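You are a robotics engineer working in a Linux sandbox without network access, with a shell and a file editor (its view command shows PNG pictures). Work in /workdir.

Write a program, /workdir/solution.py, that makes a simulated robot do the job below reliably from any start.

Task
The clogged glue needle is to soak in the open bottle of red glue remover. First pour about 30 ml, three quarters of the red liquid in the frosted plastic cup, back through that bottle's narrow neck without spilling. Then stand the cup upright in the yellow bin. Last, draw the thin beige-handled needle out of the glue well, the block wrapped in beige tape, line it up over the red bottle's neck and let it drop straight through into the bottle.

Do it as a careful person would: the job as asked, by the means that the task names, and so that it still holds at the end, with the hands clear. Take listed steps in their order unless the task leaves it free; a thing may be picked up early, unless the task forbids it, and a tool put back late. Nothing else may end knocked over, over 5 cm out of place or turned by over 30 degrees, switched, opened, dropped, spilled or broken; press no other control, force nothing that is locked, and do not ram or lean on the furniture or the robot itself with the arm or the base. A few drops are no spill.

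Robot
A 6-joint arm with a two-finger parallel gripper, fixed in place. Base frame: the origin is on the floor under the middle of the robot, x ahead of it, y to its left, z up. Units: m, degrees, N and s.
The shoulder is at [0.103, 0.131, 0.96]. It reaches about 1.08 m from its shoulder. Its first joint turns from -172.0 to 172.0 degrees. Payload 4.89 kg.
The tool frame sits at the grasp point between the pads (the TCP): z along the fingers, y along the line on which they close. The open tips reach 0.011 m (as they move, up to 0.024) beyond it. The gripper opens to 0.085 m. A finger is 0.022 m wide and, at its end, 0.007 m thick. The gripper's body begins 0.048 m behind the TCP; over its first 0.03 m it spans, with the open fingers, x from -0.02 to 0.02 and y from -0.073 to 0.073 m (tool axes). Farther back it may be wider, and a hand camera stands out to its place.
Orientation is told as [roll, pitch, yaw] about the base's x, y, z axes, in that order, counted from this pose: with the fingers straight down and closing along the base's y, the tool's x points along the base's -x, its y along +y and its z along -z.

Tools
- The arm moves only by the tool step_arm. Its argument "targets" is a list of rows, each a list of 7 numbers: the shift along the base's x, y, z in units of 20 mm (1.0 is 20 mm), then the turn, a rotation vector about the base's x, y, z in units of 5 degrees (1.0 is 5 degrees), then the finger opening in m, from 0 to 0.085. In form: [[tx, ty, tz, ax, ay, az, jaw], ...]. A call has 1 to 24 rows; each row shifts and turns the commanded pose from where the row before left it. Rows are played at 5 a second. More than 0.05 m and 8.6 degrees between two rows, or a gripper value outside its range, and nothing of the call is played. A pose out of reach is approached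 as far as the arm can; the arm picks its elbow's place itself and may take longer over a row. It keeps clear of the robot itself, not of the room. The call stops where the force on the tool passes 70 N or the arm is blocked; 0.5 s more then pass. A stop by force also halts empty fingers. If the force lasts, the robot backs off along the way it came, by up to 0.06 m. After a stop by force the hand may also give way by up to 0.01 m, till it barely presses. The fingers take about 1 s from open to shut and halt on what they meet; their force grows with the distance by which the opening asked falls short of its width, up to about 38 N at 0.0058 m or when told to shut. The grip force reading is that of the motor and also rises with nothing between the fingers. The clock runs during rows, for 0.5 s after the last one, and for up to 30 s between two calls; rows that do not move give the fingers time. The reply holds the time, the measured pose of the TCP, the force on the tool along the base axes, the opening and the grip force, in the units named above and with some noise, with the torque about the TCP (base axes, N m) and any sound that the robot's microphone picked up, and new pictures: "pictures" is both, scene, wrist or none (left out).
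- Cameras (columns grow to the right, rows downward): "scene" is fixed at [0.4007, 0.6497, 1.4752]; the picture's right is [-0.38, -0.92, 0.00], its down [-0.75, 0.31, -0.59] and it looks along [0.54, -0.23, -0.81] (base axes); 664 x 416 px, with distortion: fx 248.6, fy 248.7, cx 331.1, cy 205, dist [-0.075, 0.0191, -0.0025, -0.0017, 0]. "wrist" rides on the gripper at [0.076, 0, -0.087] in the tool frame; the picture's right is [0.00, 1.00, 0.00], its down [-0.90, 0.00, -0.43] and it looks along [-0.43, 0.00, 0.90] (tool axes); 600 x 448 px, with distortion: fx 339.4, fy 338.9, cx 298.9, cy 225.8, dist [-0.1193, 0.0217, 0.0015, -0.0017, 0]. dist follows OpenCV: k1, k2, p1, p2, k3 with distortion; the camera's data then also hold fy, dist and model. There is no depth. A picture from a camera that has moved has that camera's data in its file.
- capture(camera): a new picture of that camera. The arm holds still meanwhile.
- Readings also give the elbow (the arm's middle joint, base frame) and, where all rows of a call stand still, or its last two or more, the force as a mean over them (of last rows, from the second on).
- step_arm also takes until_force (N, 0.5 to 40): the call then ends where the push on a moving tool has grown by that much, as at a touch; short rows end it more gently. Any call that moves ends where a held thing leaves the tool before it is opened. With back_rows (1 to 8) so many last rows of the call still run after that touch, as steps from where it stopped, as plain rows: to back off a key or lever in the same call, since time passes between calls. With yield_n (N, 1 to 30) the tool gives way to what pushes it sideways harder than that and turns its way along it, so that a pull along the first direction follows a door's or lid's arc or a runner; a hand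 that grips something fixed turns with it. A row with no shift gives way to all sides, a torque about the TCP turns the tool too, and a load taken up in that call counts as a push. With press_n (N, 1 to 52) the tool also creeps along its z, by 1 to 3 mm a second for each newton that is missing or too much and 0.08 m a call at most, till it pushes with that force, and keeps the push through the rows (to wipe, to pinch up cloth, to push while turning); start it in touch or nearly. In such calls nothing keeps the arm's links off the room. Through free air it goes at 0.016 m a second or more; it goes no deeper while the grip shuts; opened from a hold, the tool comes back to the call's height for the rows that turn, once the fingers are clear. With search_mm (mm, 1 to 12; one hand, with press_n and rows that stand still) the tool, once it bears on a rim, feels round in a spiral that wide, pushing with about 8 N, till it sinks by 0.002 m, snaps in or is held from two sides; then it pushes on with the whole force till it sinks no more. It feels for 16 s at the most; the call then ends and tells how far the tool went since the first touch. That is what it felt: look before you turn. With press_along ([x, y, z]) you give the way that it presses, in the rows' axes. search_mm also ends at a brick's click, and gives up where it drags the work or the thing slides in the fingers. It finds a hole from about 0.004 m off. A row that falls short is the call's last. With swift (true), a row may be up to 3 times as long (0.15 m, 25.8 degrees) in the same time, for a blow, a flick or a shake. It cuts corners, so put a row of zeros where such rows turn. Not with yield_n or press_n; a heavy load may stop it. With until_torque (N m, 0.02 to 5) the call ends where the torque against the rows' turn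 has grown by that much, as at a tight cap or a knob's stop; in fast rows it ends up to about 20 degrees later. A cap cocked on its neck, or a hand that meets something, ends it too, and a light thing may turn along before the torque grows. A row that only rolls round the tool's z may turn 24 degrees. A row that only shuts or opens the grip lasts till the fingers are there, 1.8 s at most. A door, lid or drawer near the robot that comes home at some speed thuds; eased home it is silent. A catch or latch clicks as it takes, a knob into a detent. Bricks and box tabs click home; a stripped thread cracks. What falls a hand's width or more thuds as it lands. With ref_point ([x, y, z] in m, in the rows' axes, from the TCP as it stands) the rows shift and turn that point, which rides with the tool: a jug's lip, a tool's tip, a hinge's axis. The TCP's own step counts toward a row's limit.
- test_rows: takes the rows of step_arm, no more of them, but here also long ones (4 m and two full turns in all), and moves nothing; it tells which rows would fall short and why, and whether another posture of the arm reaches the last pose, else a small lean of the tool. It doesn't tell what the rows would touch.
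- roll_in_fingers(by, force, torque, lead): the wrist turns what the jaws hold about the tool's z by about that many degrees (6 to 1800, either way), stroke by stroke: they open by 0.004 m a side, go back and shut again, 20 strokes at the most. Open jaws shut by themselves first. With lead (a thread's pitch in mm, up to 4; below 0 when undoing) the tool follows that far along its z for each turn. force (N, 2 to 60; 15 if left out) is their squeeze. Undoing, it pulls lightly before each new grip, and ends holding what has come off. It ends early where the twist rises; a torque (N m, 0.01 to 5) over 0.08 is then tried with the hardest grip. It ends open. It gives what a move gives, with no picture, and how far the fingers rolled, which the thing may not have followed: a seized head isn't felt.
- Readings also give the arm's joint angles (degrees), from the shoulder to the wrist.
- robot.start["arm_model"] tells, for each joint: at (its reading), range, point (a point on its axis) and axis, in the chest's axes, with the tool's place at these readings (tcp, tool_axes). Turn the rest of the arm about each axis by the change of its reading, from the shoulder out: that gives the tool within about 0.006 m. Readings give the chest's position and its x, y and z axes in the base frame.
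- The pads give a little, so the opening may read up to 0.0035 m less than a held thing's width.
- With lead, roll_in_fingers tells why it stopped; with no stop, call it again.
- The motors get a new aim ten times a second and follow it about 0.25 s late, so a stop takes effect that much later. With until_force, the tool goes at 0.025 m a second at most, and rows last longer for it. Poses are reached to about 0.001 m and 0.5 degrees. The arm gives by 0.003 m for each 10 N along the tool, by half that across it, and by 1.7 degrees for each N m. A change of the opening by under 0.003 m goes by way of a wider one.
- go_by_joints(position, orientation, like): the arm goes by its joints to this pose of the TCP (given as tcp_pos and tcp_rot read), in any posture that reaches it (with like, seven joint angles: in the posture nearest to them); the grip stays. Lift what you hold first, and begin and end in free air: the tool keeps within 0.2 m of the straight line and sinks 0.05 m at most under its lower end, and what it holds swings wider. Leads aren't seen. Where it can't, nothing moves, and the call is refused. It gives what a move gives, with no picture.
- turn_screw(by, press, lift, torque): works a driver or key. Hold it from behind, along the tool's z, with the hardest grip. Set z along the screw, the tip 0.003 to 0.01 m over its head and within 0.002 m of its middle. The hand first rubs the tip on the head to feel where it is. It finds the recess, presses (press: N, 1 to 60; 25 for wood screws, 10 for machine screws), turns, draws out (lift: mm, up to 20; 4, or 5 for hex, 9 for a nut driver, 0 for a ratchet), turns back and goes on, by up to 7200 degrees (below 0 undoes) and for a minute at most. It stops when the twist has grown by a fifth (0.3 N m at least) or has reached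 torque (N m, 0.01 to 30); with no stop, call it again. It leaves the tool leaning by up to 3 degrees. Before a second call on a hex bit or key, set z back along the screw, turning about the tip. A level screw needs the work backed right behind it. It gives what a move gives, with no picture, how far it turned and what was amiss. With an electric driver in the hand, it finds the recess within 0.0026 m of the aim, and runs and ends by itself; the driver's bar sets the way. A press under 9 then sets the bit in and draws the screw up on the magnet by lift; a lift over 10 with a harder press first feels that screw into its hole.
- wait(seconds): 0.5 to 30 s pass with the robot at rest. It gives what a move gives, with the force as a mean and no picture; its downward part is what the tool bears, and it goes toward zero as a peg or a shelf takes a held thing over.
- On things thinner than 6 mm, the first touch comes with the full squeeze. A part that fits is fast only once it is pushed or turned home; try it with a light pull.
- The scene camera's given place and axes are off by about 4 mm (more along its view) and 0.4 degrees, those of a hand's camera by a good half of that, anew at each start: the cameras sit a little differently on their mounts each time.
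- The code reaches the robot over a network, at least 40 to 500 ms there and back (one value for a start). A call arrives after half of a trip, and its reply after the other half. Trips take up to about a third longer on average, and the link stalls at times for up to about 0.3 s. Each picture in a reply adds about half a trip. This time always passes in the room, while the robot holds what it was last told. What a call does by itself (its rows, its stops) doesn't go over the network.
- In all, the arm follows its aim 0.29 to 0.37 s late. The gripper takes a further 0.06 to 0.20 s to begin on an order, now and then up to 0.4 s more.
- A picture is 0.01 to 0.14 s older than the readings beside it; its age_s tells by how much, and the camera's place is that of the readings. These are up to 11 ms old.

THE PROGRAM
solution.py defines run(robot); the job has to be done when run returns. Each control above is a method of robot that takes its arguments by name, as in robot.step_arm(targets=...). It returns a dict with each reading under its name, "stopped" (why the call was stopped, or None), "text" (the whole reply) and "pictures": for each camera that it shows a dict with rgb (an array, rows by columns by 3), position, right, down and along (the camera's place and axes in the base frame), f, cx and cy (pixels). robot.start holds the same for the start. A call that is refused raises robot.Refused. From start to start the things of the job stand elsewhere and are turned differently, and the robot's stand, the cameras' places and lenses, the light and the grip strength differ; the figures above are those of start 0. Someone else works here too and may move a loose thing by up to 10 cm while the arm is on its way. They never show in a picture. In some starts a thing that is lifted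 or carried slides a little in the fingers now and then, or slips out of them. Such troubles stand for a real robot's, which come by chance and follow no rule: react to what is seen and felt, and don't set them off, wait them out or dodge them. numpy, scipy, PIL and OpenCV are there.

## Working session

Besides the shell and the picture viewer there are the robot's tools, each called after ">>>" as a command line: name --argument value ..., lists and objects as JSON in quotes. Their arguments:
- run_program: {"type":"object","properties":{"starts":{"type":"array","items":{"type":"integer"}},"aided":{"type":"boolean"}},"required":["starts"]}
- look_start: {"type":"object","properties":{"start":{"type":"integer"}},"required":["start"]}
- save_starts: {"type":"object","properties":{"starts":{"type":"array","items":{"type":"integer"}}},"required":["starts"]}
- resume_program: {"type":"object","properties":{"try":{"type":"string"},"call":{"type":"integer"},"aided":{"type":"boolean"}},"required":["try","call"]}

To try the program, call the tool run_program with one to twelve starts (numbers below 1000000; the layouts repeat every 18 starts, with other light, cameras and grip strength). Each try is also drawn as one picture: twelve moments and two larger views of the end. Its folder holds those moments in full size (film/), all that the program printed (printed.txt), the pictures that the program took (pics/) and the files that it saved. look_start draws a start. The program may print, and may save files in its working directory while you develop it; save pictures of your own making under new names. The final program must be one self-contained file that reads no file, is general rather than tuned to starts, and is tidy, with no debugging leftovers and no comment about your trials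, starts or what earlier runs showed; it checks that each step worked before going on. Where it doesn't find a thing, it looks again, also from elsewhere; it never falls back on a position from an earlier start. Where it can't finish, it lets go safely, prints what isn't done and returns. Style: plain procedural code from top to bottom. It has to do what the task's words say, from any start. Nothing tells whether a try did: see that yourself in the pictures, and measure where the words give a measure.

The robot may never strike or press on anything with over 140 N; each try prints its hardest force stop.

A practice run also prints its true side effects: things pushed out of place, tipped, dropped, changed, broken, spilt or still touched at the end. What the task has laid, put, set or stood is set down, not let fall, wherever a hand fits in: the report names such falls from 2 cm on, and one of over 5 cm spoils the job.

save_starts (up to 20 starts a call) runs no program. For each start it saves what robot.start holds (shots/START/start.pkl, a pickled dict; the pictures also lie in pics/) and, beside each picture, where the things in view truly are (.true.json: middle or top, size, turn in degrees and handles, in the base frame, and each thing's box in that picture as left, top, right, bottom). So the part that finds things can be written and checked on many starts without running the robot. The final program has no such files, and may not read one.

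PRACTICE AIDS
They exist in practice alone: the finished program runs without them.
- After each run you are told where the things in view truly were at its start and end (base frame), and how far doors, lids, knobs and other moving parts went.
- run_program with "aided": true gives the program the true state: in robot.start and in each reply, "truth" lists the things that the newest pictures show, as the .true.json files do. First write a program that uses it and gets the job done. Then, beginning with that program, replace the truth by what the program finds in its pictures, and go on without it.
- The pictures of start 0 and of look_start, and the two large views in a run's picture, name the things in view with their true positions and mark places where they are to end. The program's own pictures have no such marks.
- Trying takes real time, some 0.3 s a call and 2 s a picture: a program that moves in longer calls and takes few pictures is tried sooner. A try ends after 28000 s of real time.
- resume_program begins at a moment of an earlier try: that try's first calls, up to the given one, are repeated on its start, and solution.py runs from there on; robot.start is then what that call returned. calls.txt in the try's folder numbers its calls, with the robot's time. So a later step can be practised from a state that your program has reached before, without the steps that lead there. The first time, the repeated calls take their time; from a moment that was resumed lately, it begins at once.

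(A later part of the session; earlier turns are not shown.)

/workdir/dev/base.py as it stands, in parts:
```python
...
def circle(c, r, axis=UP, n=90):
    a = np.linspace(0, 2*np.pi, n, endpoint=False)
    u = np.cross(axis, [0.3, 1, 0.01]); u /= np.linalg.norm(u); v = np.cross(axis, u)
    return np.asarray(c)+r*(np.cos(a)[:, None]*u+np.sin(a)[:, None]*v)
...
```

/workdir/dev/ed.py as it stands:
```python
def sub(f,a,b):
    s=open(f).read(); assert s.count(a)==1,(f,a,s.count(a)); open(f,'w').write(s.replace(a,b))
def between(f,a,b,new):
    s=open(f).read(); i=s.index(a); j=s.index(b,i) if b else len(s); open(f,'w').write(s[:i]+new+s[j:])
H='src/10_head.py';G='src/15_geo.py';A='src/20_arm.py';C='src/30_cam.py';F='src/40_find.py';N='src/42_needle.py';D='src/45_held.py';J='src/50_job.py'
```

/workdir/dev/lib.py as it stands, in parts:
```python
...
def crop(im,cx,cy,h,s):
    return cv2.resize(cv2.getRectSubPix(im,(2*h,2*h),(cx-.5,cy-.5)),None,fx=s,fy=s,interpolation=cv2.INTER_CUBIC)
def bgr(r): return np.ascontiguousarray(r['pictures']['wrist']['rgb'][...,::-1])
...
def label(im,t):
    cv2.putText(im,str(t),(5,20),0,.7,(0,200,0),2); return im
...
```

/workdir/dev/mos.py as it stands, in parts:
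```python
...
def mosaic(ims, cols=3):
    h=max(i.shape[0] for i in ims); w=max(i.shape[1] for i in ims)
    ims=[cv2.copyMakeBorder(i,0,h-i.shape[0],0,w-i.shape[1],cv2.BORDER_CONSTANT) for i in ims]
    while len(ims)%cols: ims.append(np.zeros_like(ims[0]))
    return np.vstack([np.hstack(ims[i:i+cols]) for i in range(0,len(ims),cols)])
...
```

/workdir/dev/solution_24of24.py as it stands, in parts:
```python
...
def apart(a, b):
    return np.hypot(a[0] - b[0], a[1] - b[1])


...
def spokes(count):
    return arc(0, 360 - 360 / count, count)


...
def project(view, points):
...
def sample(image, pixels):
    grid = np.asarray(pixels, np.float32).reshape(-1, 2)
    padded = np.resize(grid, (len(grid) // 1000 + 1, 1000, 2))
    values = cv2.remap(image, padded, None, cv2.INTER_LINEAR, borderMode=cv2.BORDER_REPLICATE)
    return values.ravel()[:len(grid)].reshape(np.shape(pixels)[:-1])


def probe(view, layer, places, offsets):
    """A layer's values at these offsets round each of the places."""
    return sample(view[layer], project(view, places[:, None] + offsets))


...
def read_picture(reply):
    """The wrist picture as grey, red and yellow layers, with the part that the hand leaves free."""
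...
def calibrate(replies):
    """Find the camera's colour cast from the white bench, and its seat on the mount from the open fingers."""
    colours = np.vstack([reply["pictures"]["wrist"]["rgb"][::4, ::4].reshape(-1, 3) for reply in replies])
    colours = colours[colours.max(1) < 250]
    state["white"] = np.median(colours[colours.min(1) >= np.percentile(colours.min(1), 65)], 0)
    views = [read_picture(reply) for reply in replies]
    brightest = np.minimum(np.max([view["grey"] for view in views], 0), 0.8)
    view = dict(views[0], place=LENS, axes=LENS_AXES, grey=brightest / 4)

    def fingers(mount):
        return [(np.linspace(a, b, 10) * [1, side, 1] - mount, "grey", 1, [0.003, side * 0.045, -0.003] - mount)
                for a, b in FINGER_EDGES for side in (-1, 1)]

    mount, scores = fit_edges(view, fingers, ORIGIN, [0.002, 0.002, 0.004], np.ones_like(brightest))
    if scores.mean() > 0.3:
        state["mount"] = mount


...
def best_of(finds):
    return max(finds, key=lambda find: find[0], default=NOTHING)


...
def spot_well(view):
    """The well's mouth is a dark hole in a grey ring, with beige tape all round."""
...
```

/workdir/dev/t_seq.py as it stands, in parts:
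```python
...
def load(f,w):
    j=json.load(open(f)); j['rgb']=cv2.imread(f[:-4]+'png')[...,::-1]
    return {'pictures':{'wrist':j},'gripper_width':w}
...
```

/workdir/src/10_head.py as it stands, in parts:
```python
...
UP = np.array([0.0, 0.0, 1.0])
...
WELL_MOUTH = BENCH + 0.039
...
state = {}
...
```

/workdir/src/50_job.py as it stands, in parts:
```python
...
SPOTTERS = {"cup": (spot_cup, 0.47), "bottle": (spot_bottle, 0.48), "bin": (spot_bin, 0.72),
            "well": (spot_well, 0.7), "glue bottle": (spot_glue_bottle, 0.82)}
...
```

View /workdir/pics/m.png

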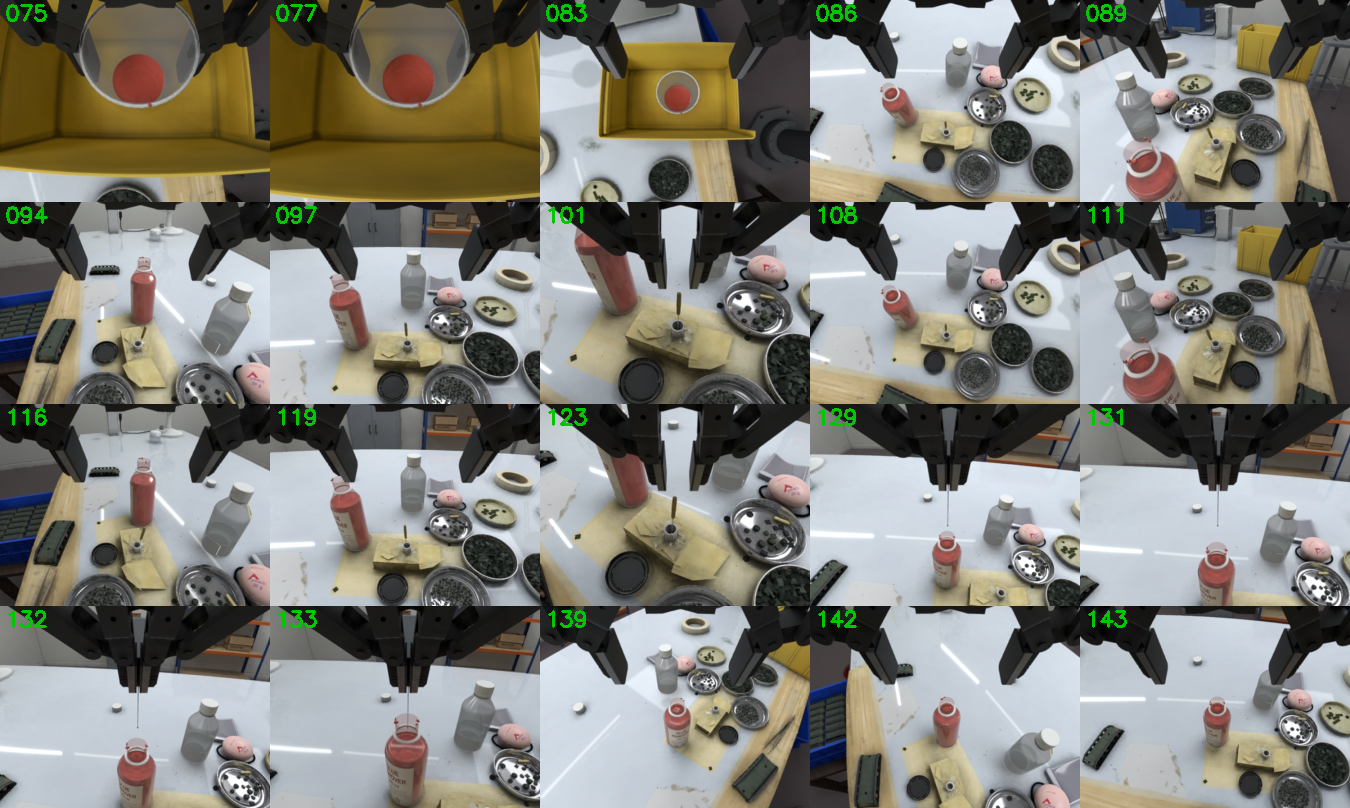

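>>> run_program --starts '[72,73,74,75,76,77,78,79,80,81,82,83]'

```text
start 72: the program ran to its end; ended at 229 s after 80 calls; force stops 0; side effects: none; picture: runs/033_start72/film.png
truly, at the start (base frame, m): frosted plastic cup middle [0.497, 0.6, 0.793], turned -27.0 degrees; glue remover bottle middle [0.569, 0.781, 0.816], turned -6.0 degrees; glue needle middle [0.583, 0.52, 0.788], turned -44.0 degrees
truly, at the end (base frame, m): frosted plastic cup middle [0.83, 0.197, 0.797], turned -108.0 degrees; glue remover bottle middle [0.569, 0.781, 0.816], turned -6.0 degrees; lid middle [0.69, 0.617, 0.868], turned 115.0 degrees; lid middle [0.636, 0.849, 0.758], turned -45.0 degrees; glue bottle middle [0.69, 0.617, 0.811], turned 115.0 degrees; tank hull middle [0.315, 0.734, 0.759], turned 35.0 degrees; spare wheel middle [0.658, 0.542, 0.751], turned -45.0 degrees; spare wheel middle [0.692, 0.543, 0.753], turned -45.0 degrees; hatch cover middle [0.675, 0.52, 0.752], turned -5.0 degrees; domed cream lid middle [0.76, 0.56, 0.779], turned -45.0 degrees; hatch cover middle [0.688, 0.52, 0.755], turned 25.0 degrees; spare wheel middle [0.689, 0.52, 0.753], turned -45.0 degrees; wheel dish middle [0.697, 0.515, 0.757], turned -45.0 degrees; armour plate middle [0.711, 0.526, 0.752], turned -5.0 degrees; hand cream pot middle [0.76, 0.56, 0.759], turned -45.0 degrees; hatch cover middle [0.699, 0.511, 0.752], turned 45.0 degrees
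truly, parts that move: tweezer arm turns from 0 (shut) to 6 (open) degrees: -0 at the start, -0 to -0 on the way, -0 at the end
About 29 ml have gone into the bottle.
The cup stands in the bin and the needle is in the bottle.

start 73: the program ran to its end; ended at 281 s after 101 calls; force stops 0; side effects: none; picture: runs/033_start73/film.png
truly, at the start (base frame, m): frosted plastic cup middle [0.543, 0.652, 0.793], turned 138.0 degrees; glue remover bottle middle [0.742, 0.698, 0.816], turned -67.0 degrees; glue needle middle [0.582, 0.521, 0.788], turned -44.0 degrees; tank hull middle [0.437, 0.463, 0.762], turned -58.0 degrees
truly, at the end (base frame, m): frosted plastic cup middle [0.856, 0.181, 0.797], turned 10.0 degrees; glue remover bottle middle [0.742, 0.697, 0.816], turned -67.0 degrees; lid middle [0.689, 0.617, 0.868], turned 115.0 degrees; glue bottle middle [0.689, 0.617, 0.811], turned 115.0 degrees; domed cream lid middle [0.76, 0.561, 0.779], turned -45.0 degrees; hand cream pot middle [0.76, 0.561, 0.759], turned -45.0 degrees; bag of spare wheels middle [0.805, 0.62, 0.754]; spare wheel middle [0.691, 0.543, 0.753], turned -45.0 degrees; hair tie middle [0.761, 0.558, 0.752]; armour plate middle [0.71, 0.526, 0.752], turned -5.0 degrees; rolled tape stub middle [0.728, 0.523, 0.754], turned -42.0 degrees; wheel dish middle [0.697, 0.515, 0.757], turned -45.0 degrees; hatch cover middle [0.715, 0.516, 0.752], turned -45.0 degrees; armour plate middle [0.724, 0.515, 0.752], turned -25.0 degrees; stowage box middle [0.724, 0.506, 0.753], turned 80.0 degrees; hatch cover middle [0.725, 0.497, 0.752], turned -45.0 degrees
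truly, parts that move: tweezer arm turns from 0 (shut) to 6 (open) degrees: -0 at the start, -0 to -0 on the way, -0 at the end
About 29 ml have gone into the bottle.
Trying again: the needle is not in the fingers.
The cup stands in the bin and the needle is in the bottle.

start 74: the program ran to its end; ended at 236 s after 79 calls; force stops 0; side effects: none; picture: runs/033_start74/film.png
truly, at the start (base frame, m): frosted plastic cup middle [0.42, 0.758, 0.793], turned -1.0 degrees; glue remover bottle middle [0.327, 0.582, 0.816], turned -80.0 degrees; glue needle middle [0.512, 0.52, 0.788], turned -44.0 degrees
truly, at the end (base frame, m): frosted plastic cup middle [0.773, 0.158, 0.797], turned 167.0 degrees; glue remover bottle middle [0.327, 0.582, 0.816], turned -80.0 degrees; tank hull middle [0.366, 0.462, 0.762], turned -58.0 degrees; armour plate middle [0.394, 0.547, 0.751], turned 5.0 degrees; black dipping cap middle [0.46, 0.493, 0.754], turned -45.0 degrees; taped glue well middle [0.515, 0.514, 0.769], turned -45.0 degrees; tank hull middle [0.244, 0.734, 0.759], turned 35.0 degrees; tweezer arm middle [0.446, 0.364, 0.757], turned to -0.0 degrees (shut 0.0, open 6.0); hook dish middle [0.512, 0.424, 0.757], turned -45.0 degrees; steel tweezers middle [0.453, 0.367, 0.757], turned 123.0 degrees; lid middle [0.619, 0.617, 0.868], turned 115.0 degrees; spare wheel middle [0.587, 0.542, 0.751], turned -45.0 degrees; glue bottle middle [0.619, 0.617, 0.811], turned 115.0 degrees; hatch cover middle [0.588, 0.486, 0.751], turned 15.0 degrees; hatch cover middle [0.6, 0.507, 0.752], turned -45.0 degrees; hatch cover middle [0.605, 0.52, 0.752], turned -5.0 degrees
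truly, parts that move: tweezer arm turns from 0 (shut) to 6 (open) degrees: -0 at the start, -0 to -0 on the way, -0 at the end
About 31 ml have gone into the bottle.
The cup stands in the bin and the needle is in the bottle.

start 75: the program ran to its end; ended at 241 s after 83 calls; force stops 0; side effects: none; picture: runs/033_start75/film.png
truly, at the start (base frame, m): frosted plastic cup middle [0.366, 0.604, 0.793], turned 112.0 degrees; glue remover bottle middle [0.344, 0.834, 0.816], turned -163.0 degrees; reject bin top [0.907, 0.219, 0.754], turned -37.0 degrees
truly, at the end (base frame, m): frosted plastic cup middle [0.905, 0.22, 0.797], turned -165.0 degrees; glue remover bottle middle [0.344, 0.834, 0.816], turned -163.0 degrees; reject bin top [0.907, 0.219, 0.754], turned -37.0 degrees; tank hull middle [0.244, 0.734, 0.759], turned 35.0 degrees; lid middle [0.566, 0.849, 0.758], turned -45.0 degrees; lid middle [0.619, 0.617, 0.868], turned 115.0 degrees; glue bottle middle [0.619, 0.617, 0.811], turned 115.0 degrees; taped glue well middle [0.515, 0.513, 0.769], turned -45.0 degrees; tank hull middle [0.366, 0.462, 0.762], turned -58.0 degrees; black dipping cap middle [0.46, 0.493, 0.754], turned -45.0 degrees
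truly, parts that move: tweezer arm turns from 0 (shut) to 6 (open) degrees: -0 at the start, -0 to -0 on the way, -0 at the end; dial turns from 0 (shut) to 355 (open) degrees: 0 at the start, 0 to 0 on the way, 0 at the end
About 31 ml have gone into the bottle.
The cup stands in the bin and the needle is in the bottle.

start 76: the program ran to its end; ended at 241 s after 81 calls; force stops 0; side effects: none; picture: runs/033_start76/film.png
truly, at the start (base frame, m): frosted plastic cup middle [0.394, 0.763, 0.793], turned 0.0 degrees; glue remover bottle middle [0.57, 0.74, 0.816], turned -131.0 degrees; reject bin top [0.844, 0.258, 0.754], turned -23.0 degrees; glue needle middle [0.512, 0.52, 0.788], turned -44.0 degrees; tank hull middle [0.366, 0.462, 0.762], turned -58.0 degrees; black dipping cap middle [0.46, 0.493, 0.754], turned -45.0 degrees; tweezer arm middle [0.446, 0.364, 0.757], turned to -0.0 degrees (shut 0.0, open 6.0); taped glue well middle [0.514, 0.514, 0.769], turned -45.0 degrees; steel tweezers middle [0.453, 0.367, 0.757], turned 123.0 degrees; lid middle [0.619, 0.617, 0.868], turned 115.0 degrees; hook dish middle [0.512, 0.424, 0.757], turned -45.0 degrees
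truly, at the end (base frame, m): frosted plastic cup middle [0.844, 0.257, 0.797], turned -166.0 degrees; glue remover bottle middle [0.57, 0.74, 0.816], turned -131.0 degrees; reject bin top [0.844, 0.258, 0.754], turned -23.0 degrees; lid middle [0.619, 0.617, 0.868], turned 115.0 degrees; glue bottle middle [0.619, 0.617, 0.811], turned 115.0 degrees; lid middle [0.566, 0.849, 0.758], turned -45.0 degrees; spare wheel middle [0.587, 0.542, 0.751], turned -45.0 degrees; taped glue well middle [0.515, 0.514, 0.769], turned -44.0 degrees; domed cream lid middle [0.689, 0.56, 0.779], turned -45.0 degrees; spare wheel middle [0.621, 0.543, 0.753], turned -45.0 degrees; hatch cover middle [0.605, 0.52, 0.752], turned -5.0 degrees; hand cream pot middle [0.689, 0.56, 0.759], turned -45.0 degrees; hatch cover middle [0.618, 0.52, 0.755], turned 25.0 degrees; spare wheel middle [0.619, 0.52, 0.753], turned -45.0 degrees; armour plate middle [0.64, 0.526, 0.752], turned -5.0 degrees; wheel dish middle [0.627, 0.515, 0.757], turned -45.0 degrees
truly, parts that move: tweezer arm turns from 0 (shut) to 6 (open) degrees: -0 at the start, -0 to -0 on the way, -0 at the end
About 31 ml have gone into the bottle.
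The cup stands in the bin and the needle is in the bottle.

start 77: the program ran to its end; ended at 241 s after 79 calls; force stops 0; side effects: none; picture: runs/033_start77/film.png
truly, at the start (base frame, m): frosted plastic cup middle [0.293, 0.813, 0.793], turned 26.0 degrees; glue remover bottle middle [0.25, 0.602, 0.816], turned 139.0 degrees; glue needle middle [0.441, 0.52, 0.788], turned -44.0 degrees; lid middle [0.548, 0.617, 0.868], turned 115.0 degrees; tank hull middle [0.296, 0.462, 0.762], turned -58.0 degrees; tweezer arm middle [0.375, 0.364, 0.757], turned to -0.0 degrees (shut 0.0, open 6.0); steel tweezers middle [0.382, 0.367, 0.757], turned 123.0 degrees; black dipping cap middle [0.389, 0.493, 0.754], turned -45.0 degrees; hook dish middle [0.441, 0.424, 0.757], turned -45.0 degrees; taped glue well middle [0.443, 0.514, 0.769], turned -45.0 degrees; armour plate middle [0.324, 0.547, 0.751], turned 5.0 degrees; plate dish middle [0.54, 0.422, 0.757], turned -45.0 degrees; glue bottle middle [0.548, 0.617, 0.811], turned 115.0 degrees; spare wheel middle [0.517, 0.542, 0.751], turned -45.0 degrees; wheel dish middle [0.556, 0.515, 0.757], turned -45.0 degrees; spare wheel middle [0.55, 0.543, 0.753], turned -45.0 degrees
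truly, at the end (base frame, m): frosted plastic cup middle [0.72, 0.223, 0.797], turned -175.0 degrees; glue remover bottle middle [0.25, 0.602, 0.816], turned 139.0 degrees; tank hull middle [0.296, 0.462, 0.762], turned -58.0 degrees; armour plate middle [0.324, 0.547, 0.751], turned 5.0 degrees; black dipping cap middle [0.389, 0.493, 0.754], turned -45.0 degrees; tank hull middle [0.173, 0.734, 0.759], turned 35.0 degrees; taped glue well middle [0.443, 0.514, 0.769], turned -45.0 degrees; tweezer arm middle [0.375, 0.364, 0.757], turned to -0.0 degrees (shut 0.0, open 6.0); lid middle [0.548, 0.617, 0.868], turned 115.0 degrees; hook dish middle [0.441, 0.424, 0.757], turned -45.0 degrees; steel tweezers middle [0.382, 0.367, 0.757], turned 123.0 degrees; spare wheel middle [0.517, 0.542, 0.751], turned -45.0 degrees; glue bottle middle [0.548, 0.617, 0.811], turned 115.0 degrees; hatch cover middle [0.517, 0.486, 0.751], turned 15.0 degrees; hatch cover middle [0.529, 0.507, 0.752], turned -45.0 degrees; hatch cover middle [0.534, 0.52, 0.752], turned -5.0 degrees
truly, parts that move: tweezer arm turns from 0 (shut) to 6 (open) degrees: -0 at the start, -0 to -0 on the way, -0 at the end
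About 30 ml have gone into the bottle.
The cup stands in the bin and the needle is in the bottle.

start 78: the program ran to its end; ended at 228 s after 78 calls; force stops 0; side effects: none; picture: runs/033_start78/film.png
truly, at the start (base frame, m): frosted plastic cup middle [0.334, 0.687, 0.793], turned -87.0 degrees; glue remover bottle middle [0.465, 0.677, 0.816], turned -77.0 degrees; glue needle middle [0.512, 0.591, 0.788], turned -44.0 degrees; tweezer arm middle [0.446, 0.435, 0.757], turned to -0.0 degrees (shut 0.0, open 6.0); steel tweezers middle [0.453, 0.438, 0.757], turned 123.0 degrees; tank hull middle [0.366, 0.533, 0.762], turned -58.0 degrees; hook dish middle [0.512, 0.494, 0.757], turned -45.0 degrees
truly, at the end (base frame, m): frosted plastic cup middle [0.73, 0.243, 0.799], turned 150.0 degrees; glue remover bottle middle [0.465, 0.677, 0.816], turned -77.0 degrees; taped glue well middle [0.514, 0.585, 0.769], turned -45.0 degrees; armour plate middle [0.394, 0.618, 0.751], turned 5.0 degrees; black dipping cap middle [0.46, 0.564, 0.754], turned -45.0 degrees; tank hull middle [0.366, 0.533, 0.762], turned -58.0 degrees; glue bottle middle [0.619, 0.687, 0.811], turned 115.0 degrees; spare wheel middle [0.587, 0.613, 0.751], turned -45.0 degrees; hook dish middle [0.512, 0.494, 0.757], turned -45.0 degrees; tow hook middle [0.498, 0.484, 0.754], turned -84.0 degrees; hatch cover middle [0.605, 0.591, 0.752], turned -5.0 degrees; hatch cover middle [0.6, 0.578, 0.752], turned -45.0 degrees; hatch cover middle [0.588, 0.557, 0.751], turned 15.0 degrees; tow hook middle [0.502, 0.473, 0.754], turned 55.0 degrees; hatch cover middle [0.618, 0.591, 0.755], turned 25.0 degrees; spare wheel middle [0.621, 0.613, 0.753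], turned -45.0 degrees
truly, parts that move: tweezer arm turns from 0 (shut) to 6 (open) degrees: -0 at the start, -0 to -0 on the way, -0 at the end
About 29 ml have gone into the bottle.
The cup stands in the bin and the needle is in the bottle.

start 79: the program ran to its end; ended at 126 s after 27 calls; force stops 0; side effects: none; picture: runs/033_start79/film.png
truly, at the start (base frame, m): frosted plastic cup middle [0.387, 0.626, 0.793], turned 104.0 degrees; glue remover bottle middle [0.539, 0.86, 0.816], turned 27.0 degrees; reject bin top [0.849, 0.208, 0.754], turned -134.0 degrees; glue needle middle [0.583, 0.52, 0.788], turned -44.0 degrees; tank hull middle [0.437, 0.462, 0.762], turned -58.0 degrees; tweezer arm middle [0.517, 0.364, 0.757], turned to -0.0 degrees (shut 0.0, open 6.0); steel tweezers middle [0.523, 0.367, 0.757], turned 123.0 degrees; black dipping cap middle [0.531, 0.493, 0.754], turned -45.0 degrees; taped glue well middle [0.585, 0.514, 0.769], turned -45.0 degrees; hook dish middle [0.583, 0.424, 0.757], turned -45.0 degrees; lid middle [0.69, 0.617, 0.868], turned 115.0 degrees
truly, at the end (base frame, m): frosted plastic cup middle [0.387, 0.626, 0.793], turned 104.0 degrees; glue remover bottle middle [0.539, 0.86, 0.816], turned 27.0 degrees; reject bin top [0.849, 0.208, 0.754], turned -134.0 degrees; lid middle [0.69, 0.617, 0.868], turned 115.0 degrees; glue bottle middle [0.69, 0.617, 0.811], turned 115.0 degrees; domed cream lid middle [0.76, 0.56, 0.779], turned -45.0 degrees; spare wheel middle [0.692, 0.543, 0.753], turned -45.0 degrees; armour plate middle [0.711, 0.526, 0.752], turned -5.0 degrees; wheel dish middle [0.697, 0.515, 0.757], turned -45.0 degrees; rolled tape stub middle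 [0.728, 0.523, 0.754], turned -42.0 degrees; hair tie middle [0.761, 0.558, 0.752]; hatch cover middle [0.716, 0.516, 0.752], turned -45.0 degrees; armour plate middle [0.724, 0.515, 0.752], turned -25.0 degrees; taped glue well middle [0.585, 0.514, 0.769], turned -45.0 degrees; stowage box middle [0.725, 0.505, 0.753], turned 80.0 degrees; bag of spare wheels middle [0.806, 0.619, 0.754]
truly, parts that move: tweezer arm turns from 0 (shut) to 6 (open) degrees: -0 at the start, -0 to -0 on the way, -0 at the end; counting scale tare button slides from 0 (shut) to 2 (open) mm: -0 at the start, -0 to -0 on the way, -0 at the end
Stopped: the well can't be found. Not done: find the things; pour the remover into its bottle; stand the cup in the bin; drop the needle into the bottle.

start 80: the program ran to its end; ended at 239 s after 78 calls; force stops 0; side effects: none; picture: runs/033_start80/film.png
truly, at the start (base frame, m): frosted plastic cup middle [0.324, 0.764, 0.793], turned 63.0 degrees; glue remover bottle middle [0.45, 0.774, 0.816], turned -147.0 degrees; glue needle middle [0.477, 0.485, 0.788], turned -44.0 degrees; lid middle [0.584, 0.581, 0.868], turned 115.0 degrees; tank hull middle [0.331, 0.427, 0.762], turned -58.0 degrees; tweezer arm middle [0.411, 0.329, 0.757], turned to -0.0 degrees (shut 0.0, open 6.0); steel tweezers middle [0.417, 0.332, 0.757], turned 123.0 degrees; black dipping cap middle [0.425, 0.458, 0.754], turned -45.0 degrees; hook dish middle [0.477, 0.388, 0.757], turned -45.0 degrees; taped glue well middle [0.479, 0.479, 0.769], turned -45.0 degrees
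truly, at the end (base frame, m): frosted plastic cup middle [0.743, 0.118, 0.797], turned 5.0 degrees; glue remover bottle middle [0.45, 0.774, 0.816], turned -147.0 degrees; lid middle [0.584, 0.581, 0.868], turned 115.0 degrees; lid middle [0.53, 0.813, 0.758], turned -45.0 degrees; glue bottle middle [0.584, 0.581, 0.811], turned 115.0 degrees; tank hull middle [0.209, 0.699, 0.759], turned 35.0 degrees; taped glue well middle [0.479, 0.478, 0.769], turned -45.0 degrees; black dipping cap middle [0.425, 0.458, 0.754], turned -45.0 degrees; domed cream lid middle [0.654, 0.525, 0.779], turned -45.0 degrees; wheel dish middle [0.591, 0.479, 0.757], turned -45.0 degrees; bag of spare wheels middle [0.7, 0.584, 0.754]; tank hull middle [0.331, 0.427, 0.762], turned -58.0 degrees; hook dish middle [0.477, 0.388, 0.757], turned -45.0 degrees; plate dish middle [0.576, 0.387, 0.757], turned -45.0 degrees
truly, parts that move: tweezer arm turns from 0 (shut) to 6 (open) degrees: -0 at the start, -0 to -0 on the way, -0 at the end; dial turns from 0 (shut) to 355 (open) degrees: 0 at the start, 0 to 0 on the way, 0 at the end; counting scale tare button slides from 0 (shut) to 2 (open) mm: -0 at the start, -0 to -0 on the way, -0 at the end
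About 30 ml have gone into the bottle.
The cup stands in the bin and the needle is in the bottle.

start 81: the program ran to its end; ended at 258 s after 84 calls; force stops 0; side effects: none; picture: runs/033_start81/film.png
truly, at the start (base frame, m): frosted plastic cup middle [0.331, 0.827, 0.793], turned -167.0 degrees; glue remover bottle middle [0.382, 0.935, 0.816], turned -106.0 degrees; glue needle middle [0.477, 0.556, 0.788], turned -44.0 degrees; tank hull middle [0.331, 0.498, 0.762], turned -58.0 degrees; tweezer arm middle [0.411, 0.4, 0.757], turned to -0.0 degrees (shut 0.0, open 6.0); lid middle [0.584, 0.652, 0.868], turned 115.0 degrees; steel tweezers middle [0.417, 0.403, 0.757], turned 123.0 degrees; black dipping cap middle [0.425, 0.528, 0.754], turned -45.0 degrees; hook dish middle [0.477, 0.459, 0.757], turned -45.0 degrees; taped glue well middle [0.479, 0.549, 0.769], turned -45.0 degrees
truly, at the end (base frame, m): glue remover bottle middle [0.382, 0.935, 0.816], turned -106.0 degrees; lid middle [0.53, 0.884, 0.758], turned -45.0 degrees; tank hull middle [0.209, 0.769, 0.759], turned 35.0 degrees; lid middle [0.584, 0.652, 0.868], turned 115.0 degrees; glue bottle middle [0.584, 0.652, 0.811], turned 115.0 degrees; taped glue well middle [0.478, 0.55, 0.769], turned -45.0 degrees; black dipping cap middle [0.425, 0.528, 0.754], turned -45.0 degrees; tank hull middle [0.331, 0.498, 0.762], turned -58.0 degrees; dial middle [0.163, 1.237, 0.798], turned to 0.0 degrees (shut 0.0, open 355.0)
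truly, parts that move: tweezer arm turns from 0 (shut) to 6 (open) degrees: -0 at the start, -0 to -0 on the way, -0 at the end; dial turns from 0 (shut) to 355 (open) degrees: 0 at the start, 0 to 0 on the way, 0 at the end
About 32 ml have gone into the bottle.
The cup stands in the bin and the needle is in the bottle.

start 82: the program ran to its end; ended at 249 s after 78 calls; force stops 0; side effects: none; picture: runs/033_start82/film.png
truly, at the start (base frame, m): frosted plastic cup middle [0.387, 0.646, 0.793], turned 70.0 degrees; glue remover bottle middle [0.576, 0.702, 0.816], turned 119.0 degrees; glue needle middle [0.547, 0.556, 0.788], turned -44.0 degrees; tweezer arm middle [0.481, 0.4, 0.757], turned to -0.0 degrees (shut 0.0, open 6.0); steel tweezers middle [0.488, 0.403, 0.757], turned 123.0 degrees; tank hull middle [0.402, 0.498, 0.762], turned -58.0 degrees
truly, at the end (base frame, m): frosted plastic cup middle [0.853, 0.262, 0.797], turned 153.0 degrees; glue remover bottle middle [0.576, 0.702, 0.816], turned 119.0 degrees; lid middle [0.654, 0.652, 0.868], turned 115.0 degrees; glue bottle middle [0.654, 0.652, 0.811], turned 115.0 degrees; taped glue well middle [0.549, 0.549, 0.769], turned -45.0 degrees; spare wheel middle [0.623, 0.577, 0.751], turned -45.0 degrees; spare wheel middle [0.656, 0.578, 0.753], turned -45.0 degrees; hatch cover middle [0.64, 0.555, 0.752], turned -5.0 degrees; black dipping cap middle [0.495, 0.528, 0.754], turned -45.0 degrees; hatch cover middle [0.653, 0.555, 0.755], turned 25.0 degrees; hatch cover middle [0.636, 0.543, 0.752], turned -45.0 degrees; spare wheel middle [0.654, 0.556, 0.753], turned -45.0 degrees; wheel dish middle [0.662, 0.55, 0.757], turned -45.0 degrees;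 domed cream lid middle [0.725, 0.596, 0.779], turned -45.0 degrees; hatch cover middle [0.65, 0.533, 0.755], turned 155.0 degrees; hatch cover middle [0.623, 0.522, 0.751], turned 15.0 degrees
truly, parts that move: tweezer arm turns from 0 (shut) to 6 (open) degrees: -0 at the start, -0 to -0 on the way, -0 at the end; counting scale tare button slides from 0 (shut) to 2 (open) mm: -0 at the start, -0 to -0 on the way, -0 at the end
About 29 ml have gone into the bottle.
The cup stands in the bin and the needle is in the bottle.

start 83: the program ran to its end; ended at 254 s after 77 calls; force stops 0; side effects: none; picture: runs/033_start83/film.png
truly, at the start (base frame, m): frosted plastic cup middle [0.332, 0.691, 0.793], turned 178.0 degrees; glue remover bottle middle [0.387, 0.798, 0.816], turned -140.0 degrees; reject bin top [0.793, 0.233, 0.754], turned -141.0 degrees; glue needle middle [0.477, 0.556, 0.788], turned -44.0 degrees; steel tweezers middle [0.417, 0.403, 0.757], turned 123.0 degrees; tweezer arm middle [0.411, 0.4, 0.757], turned to -0.0 degrees (shut 0.0, open 6.0); hatch dish middle [0.605, 0.364, 0.757], turned -45.0 degrees; hook dish middle [0.477, 0.459, 0.757], turned -45.0 degrees
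truly, at the end (base frame, m): glue remover bottle middle [0.387, 0.798, 0.816], turned -140.0 degrees; lid middle [0.584, 0.652, 0.868], turned 115.0 degrees; tank hull middle [0.209, 0.769, 0.759], turned 35.0 degrees; glue bottle middle [0.584, 0.652, 0.811], turned 115.0 degrees; lid middle [0.53, 0.884, 0.758], turned -45.0 degrees; taped glue well middle [0.479, 0.549, 0.769], turned -45.0 degrees; black dipping cap middle [0.425, 0.528, 0.754], turned -45.0 degrees; tank hull middle [0.331, 0.498, 0.762], turned -58.0 degrees; spare wheel middle [0.552, 0.577, 0.751], turned -45.0 degrees; spare wheel middle [0.586, 0.578, 0.753], turned -45.0 degrees; hatch cover middle [0.569, 0.555, 0.752], turned -5.0 degrees; wheel dish middle [0.591, 0.55, 0.757], turned -45.0 degrees; domed cream lid middle [0.654, 0.596, 0.779], turned -45.0 degrees; hook dish middle [0.477, 0.459, 0.757], turned -45.0 degrees; hand cream pot middle [0.654, 0.596, 0.759], turned -45.0 degrees; hair tie middle [0.655, 0.593, 0.752]
truly, parts that move: tweezer arm turns from 0 (shut) to 6 (open) degrees: -0 at the start, -0 to -0 on the way, -0 at the end; counting scale tare button slides from 0 (shut) to 2 (open) mm: -0 at the start, -0 to -0 on the way, -0 at the end
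About 30 ml have gone into the bottle.
The cup stands in the bin and the needle is in the bottle.
```

```bash
cd /workdir/dev; cat > t_w79.py <<'E'
from t_seq import *
F=sorted(glob.glob('/workdir/runs/033_start79/pics/*wrist.json'))
R=[load(f,.085) for f in F]; calibrate(R[1:4]); print(state['white'],state['mount'])
ims=[]; W=np.array([.583,.519,WELL_MOUTH])
for i,r in enumerate(R):
    v=read_picture(r); sc,p=spot_well(v); c=project(v,W)
    if not sample(v['free'],c): continue
    P=(p if p is not None and apart(p,W)<.02 else W)[None]; top=0.019*spokes(16)-UP*.015
    print(i,round(sc,2),p,'hole %.2f ring %.2f bare-y %.2f tape-y %.2f tape-grey %.2f'%(probe(v,'grey',P,.002*spokes(6)).max(),np.minimum(probe(v,'grey',P,.0058*spokes(12)),.6).mean(),probe(v,'yellow',P,.005*spokes(12)).mean(),np.median(probe(v,'yellow',P,top)),np.median(probe(v,'grey',P,top))))
    ims.append(label(crop(bgr(r),*c,40,2.8),i))
a=mosaic(ims[:10],5); b=np.hstack([bgr(R[2]),bgr(R[3])])[:,:a.shape[1]]
cv2.imwrite('/workdir/pics/m.png',np.vstack([b,a]))
E
python3 t_w79.py
```

```text
[209. 209. 201.] [-0.0027 -0.0023  0.0047]
0 0.4 [0.5799 0.5179 0.789 ] hole 0.27 ring 0.60 bare-y 0.00 tape-y 0.10 tape-grey 0.83
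1 0.36 [0.5799 0.5176 0.789 ] hole 0.29 ring 0.60 bare-y -0.01 tape-y 0.10 tape-grey 0.86
2 0.51 [0.5806 0.5181 0.789 ] hole 0.30 ring 0.60 bare-y -0.01 tape-y 0.10 tape-grey 0.79
3 0.44 [0.5787 0.5198 0.789 ] hole 0.30 ring 0.60 bare-y -0.00 tape-y 0.10 tape-grey 0.80
4 0.44 [0.5801 0.5195 0.789 ] hole 0.31 ring 0.59 bare-y -0.01 tape-y 0.10 tape-grey 0.77
5 0.51 [0.5808 0.5176 0.789 ] hole 0.27 ring 0.60 bare-y -0.02 tape-y 0.10 tape-grey 0.78
8 0.39 [0.5804 0.5183 0.789 ] hole 0.37 ring 0.59 bare-y -0.01 tape-y 0.10 tape-grey 0.78
9 0.46 [0.579  0.5192 0.789 ] hole 0.33 ring 0.60 bare-y -0.01 tape-y 0.10 tape-grey 0.80
10 0.53 [0.5801 0.518  0.789 ] hole 0.22 ring 0.60 bare-y -0.00 tape-y 0.10 tape-grey 0.79
11 0.25 [0.5777 0.5191 0.789 ] hole 0.36 ring 0.60 bare-y 0.00 tape-y 0.09 tape-grey 0.85
12 0.28 [0.5791 0.5179 0.789 ] hole 0.39 ring 0.60 bare-y -0.01 tape-y 0.10 tape-grey 0.95
13 0.51 [0.5804 0.5178 0.789 ] hole 0.24 ring 0.60 bare-y -0.01 tape-y 0.10 tape-grey 0.78
```

View /workdir/pics/m.png

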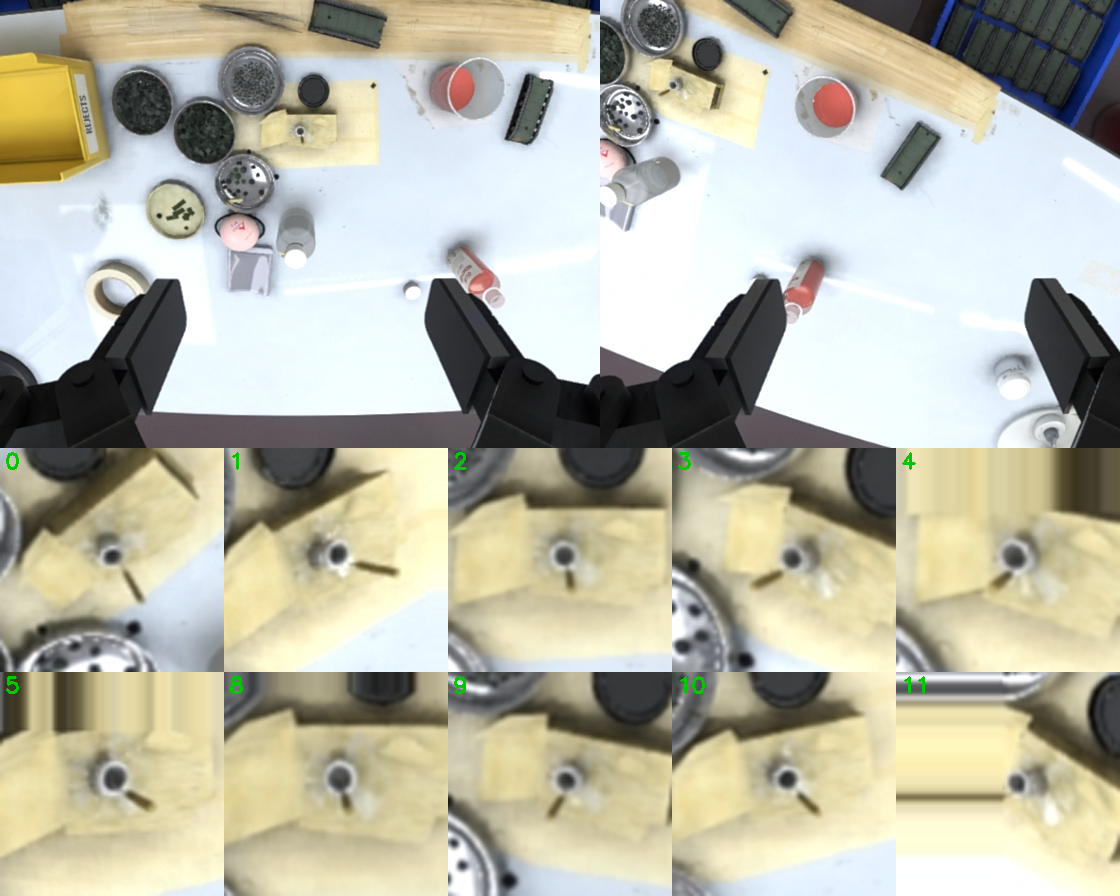

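```bash
cd /workdir/dev; cat > t_white.py <<'E'
from t_seq import *
def cols(R): return np.vstack([r['pictures']['wrist']['rgb'][::4,::4].reshape(-1,3) for r in R])
def old(c):
    c=c[c.max(1)<250]; return np.median(c[c.min(1)>=np.percentile(c.min(1),65)],0)
def new(c,k):
    return np.median(c[(c.min(1)>=k*np.percentile(c.min(1),85))&(c.max(1)<250)],0)
def yel(w): return (w[1]-w[2])/(w[1]+w[2])
def red(w): return (w[0]-w[1])/(w[1]+w[0])
def dirs():
    D={}
    for d in sorted(glob.glob('/workdir/runs/0*_start*')):
        if int(d.split('/')[-1][:3])>=22 and len(glob.glob(d+'/pics/*wrist.json'))>12 and d.split('start')[1].isdigit(): D[int(d.split('start')[1])]=d
    return D
if __name__=='__main__':
  rows=[]
  for s,d in dirs().items():
    R=[load(f,.085) for f in sorted(glob.glob(d+'/pics/*wrist.json'))[1:4]]; c=cols(R)
    rows.append([s,np.percentile(c.min(1),85),(c.max(1)>=250).mean(),yel(old(c)),yel(new(c,.8)),yel(new(c,.85)),red(old(c)),red(new(c,.8))])
  r=np.array(rows); r=r[np.argsort(r[:,2]+r[:,1]/1e4)]; print(len(r)); np.set_printoptions(precision=3); print(r[:4]); print(r[-12:]); print(np.abs(r[:-12,3]-r[:-12,4]).max())
E
python3 t_white.py
```

```text
96
[[ 70.    165.      0.      0.003   0.003   0.006  -0.006  -0.003]
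 [ 34.    167.      0.     -0.012  -0.012  -0.012  -0.006  -0.006]
 [ 71.    168.      0.     -0.003  -0.003  -0.003  -0.006  -0.006]
 [ 12.    168.      0.      0.      0.003   0.      0.009   0.006]]
[[  18.     214.       0.054   -0.023   -0.021   -0.021   -0.021   -0.022]
 [   5.     222.       0.061   -0.018   -0.016   -0.018   -0.012   -0.012]
 [   4.     214.       0.065   -0.02    -0.018   -0.018   -0.037   -0.035]
 [  38.     227.       0.083   -0.015   -0.013   -0.015   -0.018   -0.018]
 [   9.     216.       0.098   -0.034   -0.032   -0.034   -0.019   -0.019]
 [  56.     228.       0.123   -0.016   -0.016   -0.018   -0.018   -0.018]
 [  62.     245.       0.204   -0.011   -0.013   -0.011   -0.009   -0.007]
 [  65.     229.       0.206   -0.02    -0.018   -0.022   -0.026   -0.028]
 [  80.     231.       0.216   -0.018   -0.018   -0.02    -0.035   -0.035]
 [1052.     254.       0.259    0.006    0.004    0.004    0.004    0.004]
 [  32.     249.       0.281    0.      -0.011   -0.011   -0.009   -0.011]
 [  79.     238.       0.326    0.02    -0.022   -0.024    0.      -0.021]]
0.005342370178411243
```

>>> save_starts --starts '[2000,2001,2002,2003,2004,2005,2006,2007,2008,2009,2010,2011,2012,2013,2014,2015,2016,2017,2018,2019]'

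```text
shots/2000: start.pkl, pics/000_scene.true.json, pics/000_wrist.true.json
shots/2001: start.pkl, pics/000_scene.true.json, pics/000_wrist.true.json
shots/2002: start.pkl, pics/000_scene.true.json, pics/000_wrist.true.json
shots/2003: start.pkl, pics/000_scene.true.json, pics/000_wrist.true.json
shots/2004: start.pkl, pics/000_scene.true.json, pics/000_wrist.true.json
shots/2005: start.pkl, pics/000_scene.true.json, pics/000_wrist.true.json
shots/2006: start.pkl, pics/000_scene.true.json, pics/000_wrist.true.json
shots/2007: start.pkl, pics/000_scene.true.json, pics/000_wrist.true.json
shots/2008: start.pkl, pics/000_scene.true.json, pics/000_wrist.true.json
shots/2009: start.pkl, pics/000_scene.true.json, pics/000_wrist.true.json
shots/2010: start.pkl, pics/000_scene.true.json, pics/000_wrist.true.json
shots/2011: start.pkl, pics/000_scene.true.json, pics/000_wrist.true.json
shots/2012: start.pkl, pics/000_scene.true.json, pics/000_wrist.true.json
shots/2013: start.pkl, pics/000_scene.true.json, pics/000_wrist.true.json
shots/2014: start.pkl, pics/000_scene.true.json, pics/000_wrist.true.json
shots/2015: start.pkl, pics/000_scene.true.json, pics/000_wrist.true.json
shots/2016: start.pkl, pics/000_scene.true.json, pics/000_wrist.true.json
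shots/2017: start.pkl, pics/000_scene.true.json, pics/000_wrist.true.json
shots/2018: start.pkl, pics/000_scene.true.json, pics/000_wrist.true.json
shots/2019: start.pkl, pics/000_scene.true.json, pics/000_wrist.true.json
```

```bash
cd /workdir && python3 - <<'E'
exec(open('dev/ed.py').read())
sub(C,"""    colours = colours[colours.max(1) < 250]
    state["white"] = np.median(colours[colours.min(1) >= np.percentile(colours.min(1), 65)], 0)
""","""    colours = colours[colours.min(1) >= 0.8 * np.percentile(colours.min(1), 85)]
    state["white"] = np.median(colours[colours.max(1) < 250], 0)
""")
E
cd dev; cat > t_margin.py <<'E'
from t_white import *
def f(a):
    s,d=a; R=[load(f,.085) for f in sorted(glob.glob(d+'/pics/*wrist.json'))[1:4]]
    state.update(mount=np.zeros(3),held=None); calibrate(R); V=[read_picture(r) for r in R]; out=[s]
    for name in ('well','glue bottle','cup','bottle'):
        spot=SPOTTERS[name][0]; sc,p=best_of(map(spot,V)); out.append(sc)
        if name in('well','glue bottle'):
            W=[dict(v,free=cv2.circle(v['free'].copy(),tuple(int(x) for x in np.clip(project(v,p),-999,1999)),14,0,-1)) for v in V]
            out.append(best_of(map(spot,W))[0])
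        if name=='well':
            v=max(V,key=lambda v:spot(v)[0]); ty=np.median(probe(v,'yellow',p[None],0.019*spokes(16)-UP*.015)); hole=probe(v,'grey',p[None],.002*spokes(6)).max()
    return out+[ty,hole]
if __name__=='__main__':
  with Pool(2) as p: r=np.array(p.map(f,list(dirs().items())))
  for k,n in enumerate('well falsewell glue falseglue cup bottle tapeyellow hole'.split(),1):
    o=np.argsort(r[:,k]); o=o[::-1] if n.startswith('false') or n=='hole' else o
    print(n,'median %.2f'%np.median(r[:,k]),' '.join(f'{r[i,0]:.0f}:{r[i,k]:.3f}' for i in o[:7]))
E
time OMP_NUM_THREADS=1 python3 t_margin.py
```

```text
well median 0.96 1016:0.851 25:0.863 59:0.878 57:0.880 66:0.898 1028:0.912 33:0.921
falsewell median 0.51 24:0.743 6:0.695 34:0.690 52:0.676 29:0.671 78:0.668 15:0.660
glue median 1.00 79:0.812 62:0.855 1052:0.869 32:0.873 65:0.909 83:0.937 0:0.944
falseglue median 0.44 31:0.752 49:0.734 67:0.716 13:0.691 10:0.593 16:0.581 42:0.573
cup median 0.68 81:0.623 63:0.629 26:0.635 48:0.635 16:0.637 61:0.637 10:0.642
bottle median 0.68 16:0.344 34:0.367 52:0.368 70:0.371 72:0.447 61:0.475 25:0.478
tapeyellow median 0.15 65:0.141 79:0.142 5:0.142 9:0.144 80:0.144 1010:0.145 38:0.145
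hole median 0.27 59:0.333 9:0.316 1028:0.315 1016:0.315 66:0.314 25:0.312 68:0.310
real	1m43.277s
user	3m14.160s
sys	0m8.250s
```

>>> save_starts --starts '[2020,2021,2022,2023,2024,2025,2026,2027,2028,2029,2030,2031,2032,2033,2034,2035,2036,2037,2038,2039]'

```text
shots/2020: start.pkl, pics/000_scene.true.json, pics/000_wrist.true.json
shots/2021: start.pkl, pics/000_scene.true.json, pics/000_wrist.true.json
shots/2022: start.pkl, pics/000_scene.true.json, pics/000_wrist.true.json
shots/2023: start.pkl, pics/000_scene.true.json, pics/000_wrist.true.json
shots/2024: start.pkl, pics/000_scene.true.json, pics/000_wrist.true.json
shots/2025: start.pkl, pics/000_scene.true.json, pics/000_wrist.true.json
shots/2026: start.pkl, pics/000_scene.true.json, pics/000_wrist.true.json
shots/2027: start.pkl, pics/000_scene.true.json, pics/000_wrist.true.json
shots/2028: start.pkl, pics/000_scene.true.json, pics/000_wrist.true.json
shots/2029: start.pkl, pics/000_scene.true.json, pics/000_wrist.true.json
shots/2030: start.pkl, pics/000_scene.true.json, pics/000_wrist.true.json
shots/2031: start.pkl, pics/000_scene.true.json, pics/000_wrist.true.json
shots/2032: start.pkl, pics/000_scene.true.json, pics/000_wrist.true.json
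shots/2033: start.pkl, pics/000_scene.true.json, pics/000_wrist.true.json
shots/2034: start.pkl, pics/000_scene.true.json, pics/000_wrist.true.json
shots/2035: start.pkl, pics/000_scene.true.json, pics/000_wrist.true.json
shots/2036: start.pkl, pics/000_scene.true.json, pics/000_wrist.true.json
shots/2037: start.pkl, pics/000_scene.true.json, pics/000_wrist.true.json
shots/2038: start.pkl, pics/000_scene.true.json, pics/000_wrist.true.json
shots/2039: start.pkl, pics/000_scene.true.json, pics/000_wrist.true.json
```

>>> save_starts --starts '[2040,2041,2042,2043,2044,2045,2046,2047,2048,2049,2050,2051,2052,2053,2054,2055,2056,2057,2058,2059]'

```text
shots/2040: start.pkl, pics/000_scene.true.json, pics/000_wrist.true.json
shots/2041: start.pkl, pics/000_scene.true.json, pics/000_wrist.true.json
shots/2042: start.pkl, pics/000_scene.true.json, pics/000_wrist.true.json
shots/2043: start.pkl, pics/000_scene.true.json, pics/000_wrist.true.json
shots/2044: start.pkl, pics/000_scene.true.json, pics/000_wrist.true.json
shots/2045: start.pkl, pics/000_scene.true.json, pics/000_wrist.true.json
shots/2046: start.pkl, pics/000_scene.true.json, pics/000_wrist.true.json
shots/2047: start.pkl, pics/000_scene.true.json, pics/000_wrist.true.json
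shots/2048: start.pkl, pics/000_scene.true.json, pics/000_wrist.true.json
shots/2049: start.pkl, pics/000_scene.true.json, pics/000_wrist.true.json
shots/2050: start.pkl, pics/000_scene.true.json, pics/000_wrist.true.json
shots/2051: start.pkl, pics/000_scene.true.json, pics/000_wrist.true.json
shots/2052: start.pkl, pics/000_scene.true.json, pics/000_wrist.true.json
shots/2053: start.pkl, pics/000_scene.true.json, pics/000_wrist.true.json
shots/2054: start.pkl, pics/000_scene.true.json, pics/000_wrist.true.json
shots/2055: start.pkl, pics/000_scene.true.json, pics/000_wrist.true.json
shots/2056: start.pkl, pics/000_scene.true.json, pics/000_wrist.true.json
shots/2057: start.pkl, pics/000_scene.true.json, pics/000_wrist.true.json
shots/2058: start.pkl, pics/000_scene.true.json, pics/000_wrist.true.json
shots/2059: start.pkl, pics/000_scene.true.json, pics/000_wrist.true.json
```

>>> save_starts --starts '[2060,2061,2062,2063,2064,2065,2066,2067,2068,2069,2070,2071,2072,2073,2074,2075,2076,2077,2078,2079]'

```text
shots/2060: start.pkl, pics/000_scene.true.json, pics/000_wrist.true.json
shots/2061: start.pkl, pics/000_scene.true.json, pics/000_wrist.true.json
shots/2062: start.pkl, pics/000_scene.true.json, pics/000_wrist.true.json
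shots/2063: start.pkl, pics/000_scene.true.json, pics/000_wrist.true.json
shots/2064: start.pkl, pics/000_scene.true.json, pics/000_wrist.true.json
shots/2065: start.pkl, pics/000_scene.true.json, pics/000_wrist.true.json
shots/2066: start.pkl, pics/000_scene.true.json, pics/000_wrist.true.json
shots/2067: start.pkl, pics/000_scene.true.json, pics/000_wrist.true.json
shots/2068: start.pkl, pics/000_scene.true.json, pics/000_wrist.true.json
shots/2069: start.pkl, pics/000_scene.true.json, pics/000_wrist.true.json
shots/2070: start.pkl, pics/000_scene.true.json, pics/000_wrist.true.json
shots/2071: start.pkl, pics/000_scene.true.json, pics/000_wrist.true.json
shots/2072: start.pkl, pics/000_scene.true.json, pics/000_wrist.true.json
shots/2073: start.pkl, pics/000_scene.true.json, pics/000_wrist.true.json
shots/2074: start.pkl, pics/000_scene.true.json, pics/000_wrist.true.json
shots/2075: start.pkl, pics/000_scene.true.json, pics/000_wrist.true.json
shots/2076: start.pkl, pics/000_scene.true.json, pics/000_wrist.true.json
shots/2077: start.pkl, pics/000_scene.true.json, pics/000_wrist.true.json
shots/2078: start.pkl, pics/000_scene.true.json, pics/000_wrist.true.json
shots/2079: start.pkl, pics/000_scene.true.json, pics/000_wrist.true.json
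```

>>> save_starts --starts '[2080,2081,2082,2083,2084,2085,2086,2087,2088,2089,2090,2091,2092,2093,2094,2095,2096,2097,2098,2099]'

```text
shots/2080: start.pkl, pics/000_scene.true.json, pics/000_wrist.true.json
shots/2081: start.pkl, pics/000_scene.true.json, pics/000_wrist.true.json
shots/2082: start.pkl, pics/000_scene.true.json, pics/000_wrist.true.json
shots/2083: start.pkl, pics/000_scene.true.json, pics/000_wrist.true.json
shots/2084: start.pkl, pics/000_scene.true.json, pics/000_wrist.true.json
shots/2085: start.pkl, pics/000_scene.true.json, pics/000_wrist.true.json
shots/2086: start.pkl, pics/000_scene.true.json, pics/000_wrist.true.json
shots/2087: start.pkl, pics/000_scene.true.json, pics/000_wrist.true.json
shots/2088: start.pkl, pics/000_scene.true.json, pics/000_wrist.true.json
shots/2089: start.pkl, pics/000_scene.true.json, pics/000_wrist.true.json
shots/2090: start.pkl, pics/000_scene.true.json, pics/000_wrist.true.json
shots/2091: start.pkl, pics/000_scene.true.json, pics/000_wrist.true.json
shots/2092: start.pkl, pics/000_scene.true.json, pics/000_wrist.true.json
shots/2093: start.pkl, pics/000_scene.true.json, pics/000_wrist.true.json
shots/2094: start.pkl, pics/000_scene.true.json, pics/000_wrist.true.json
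shots/2095: start.pkl, pics/000_scene.true.json, pics/000_wrist.true.json
shots/2096: start.pkl, pics/000_scene.true.json, pics/000_wrist.true.json
shots/2097: start.pkl, pics/000_scene.true.json, pics/000_wrist.true.json
shots/2098: start.pkl, pics/000_scene.true.json, pics/000_wrist.true.json
shots/2099: start.pkl, pics/000_scene.true.json, pics/000_wrist.true.json
```

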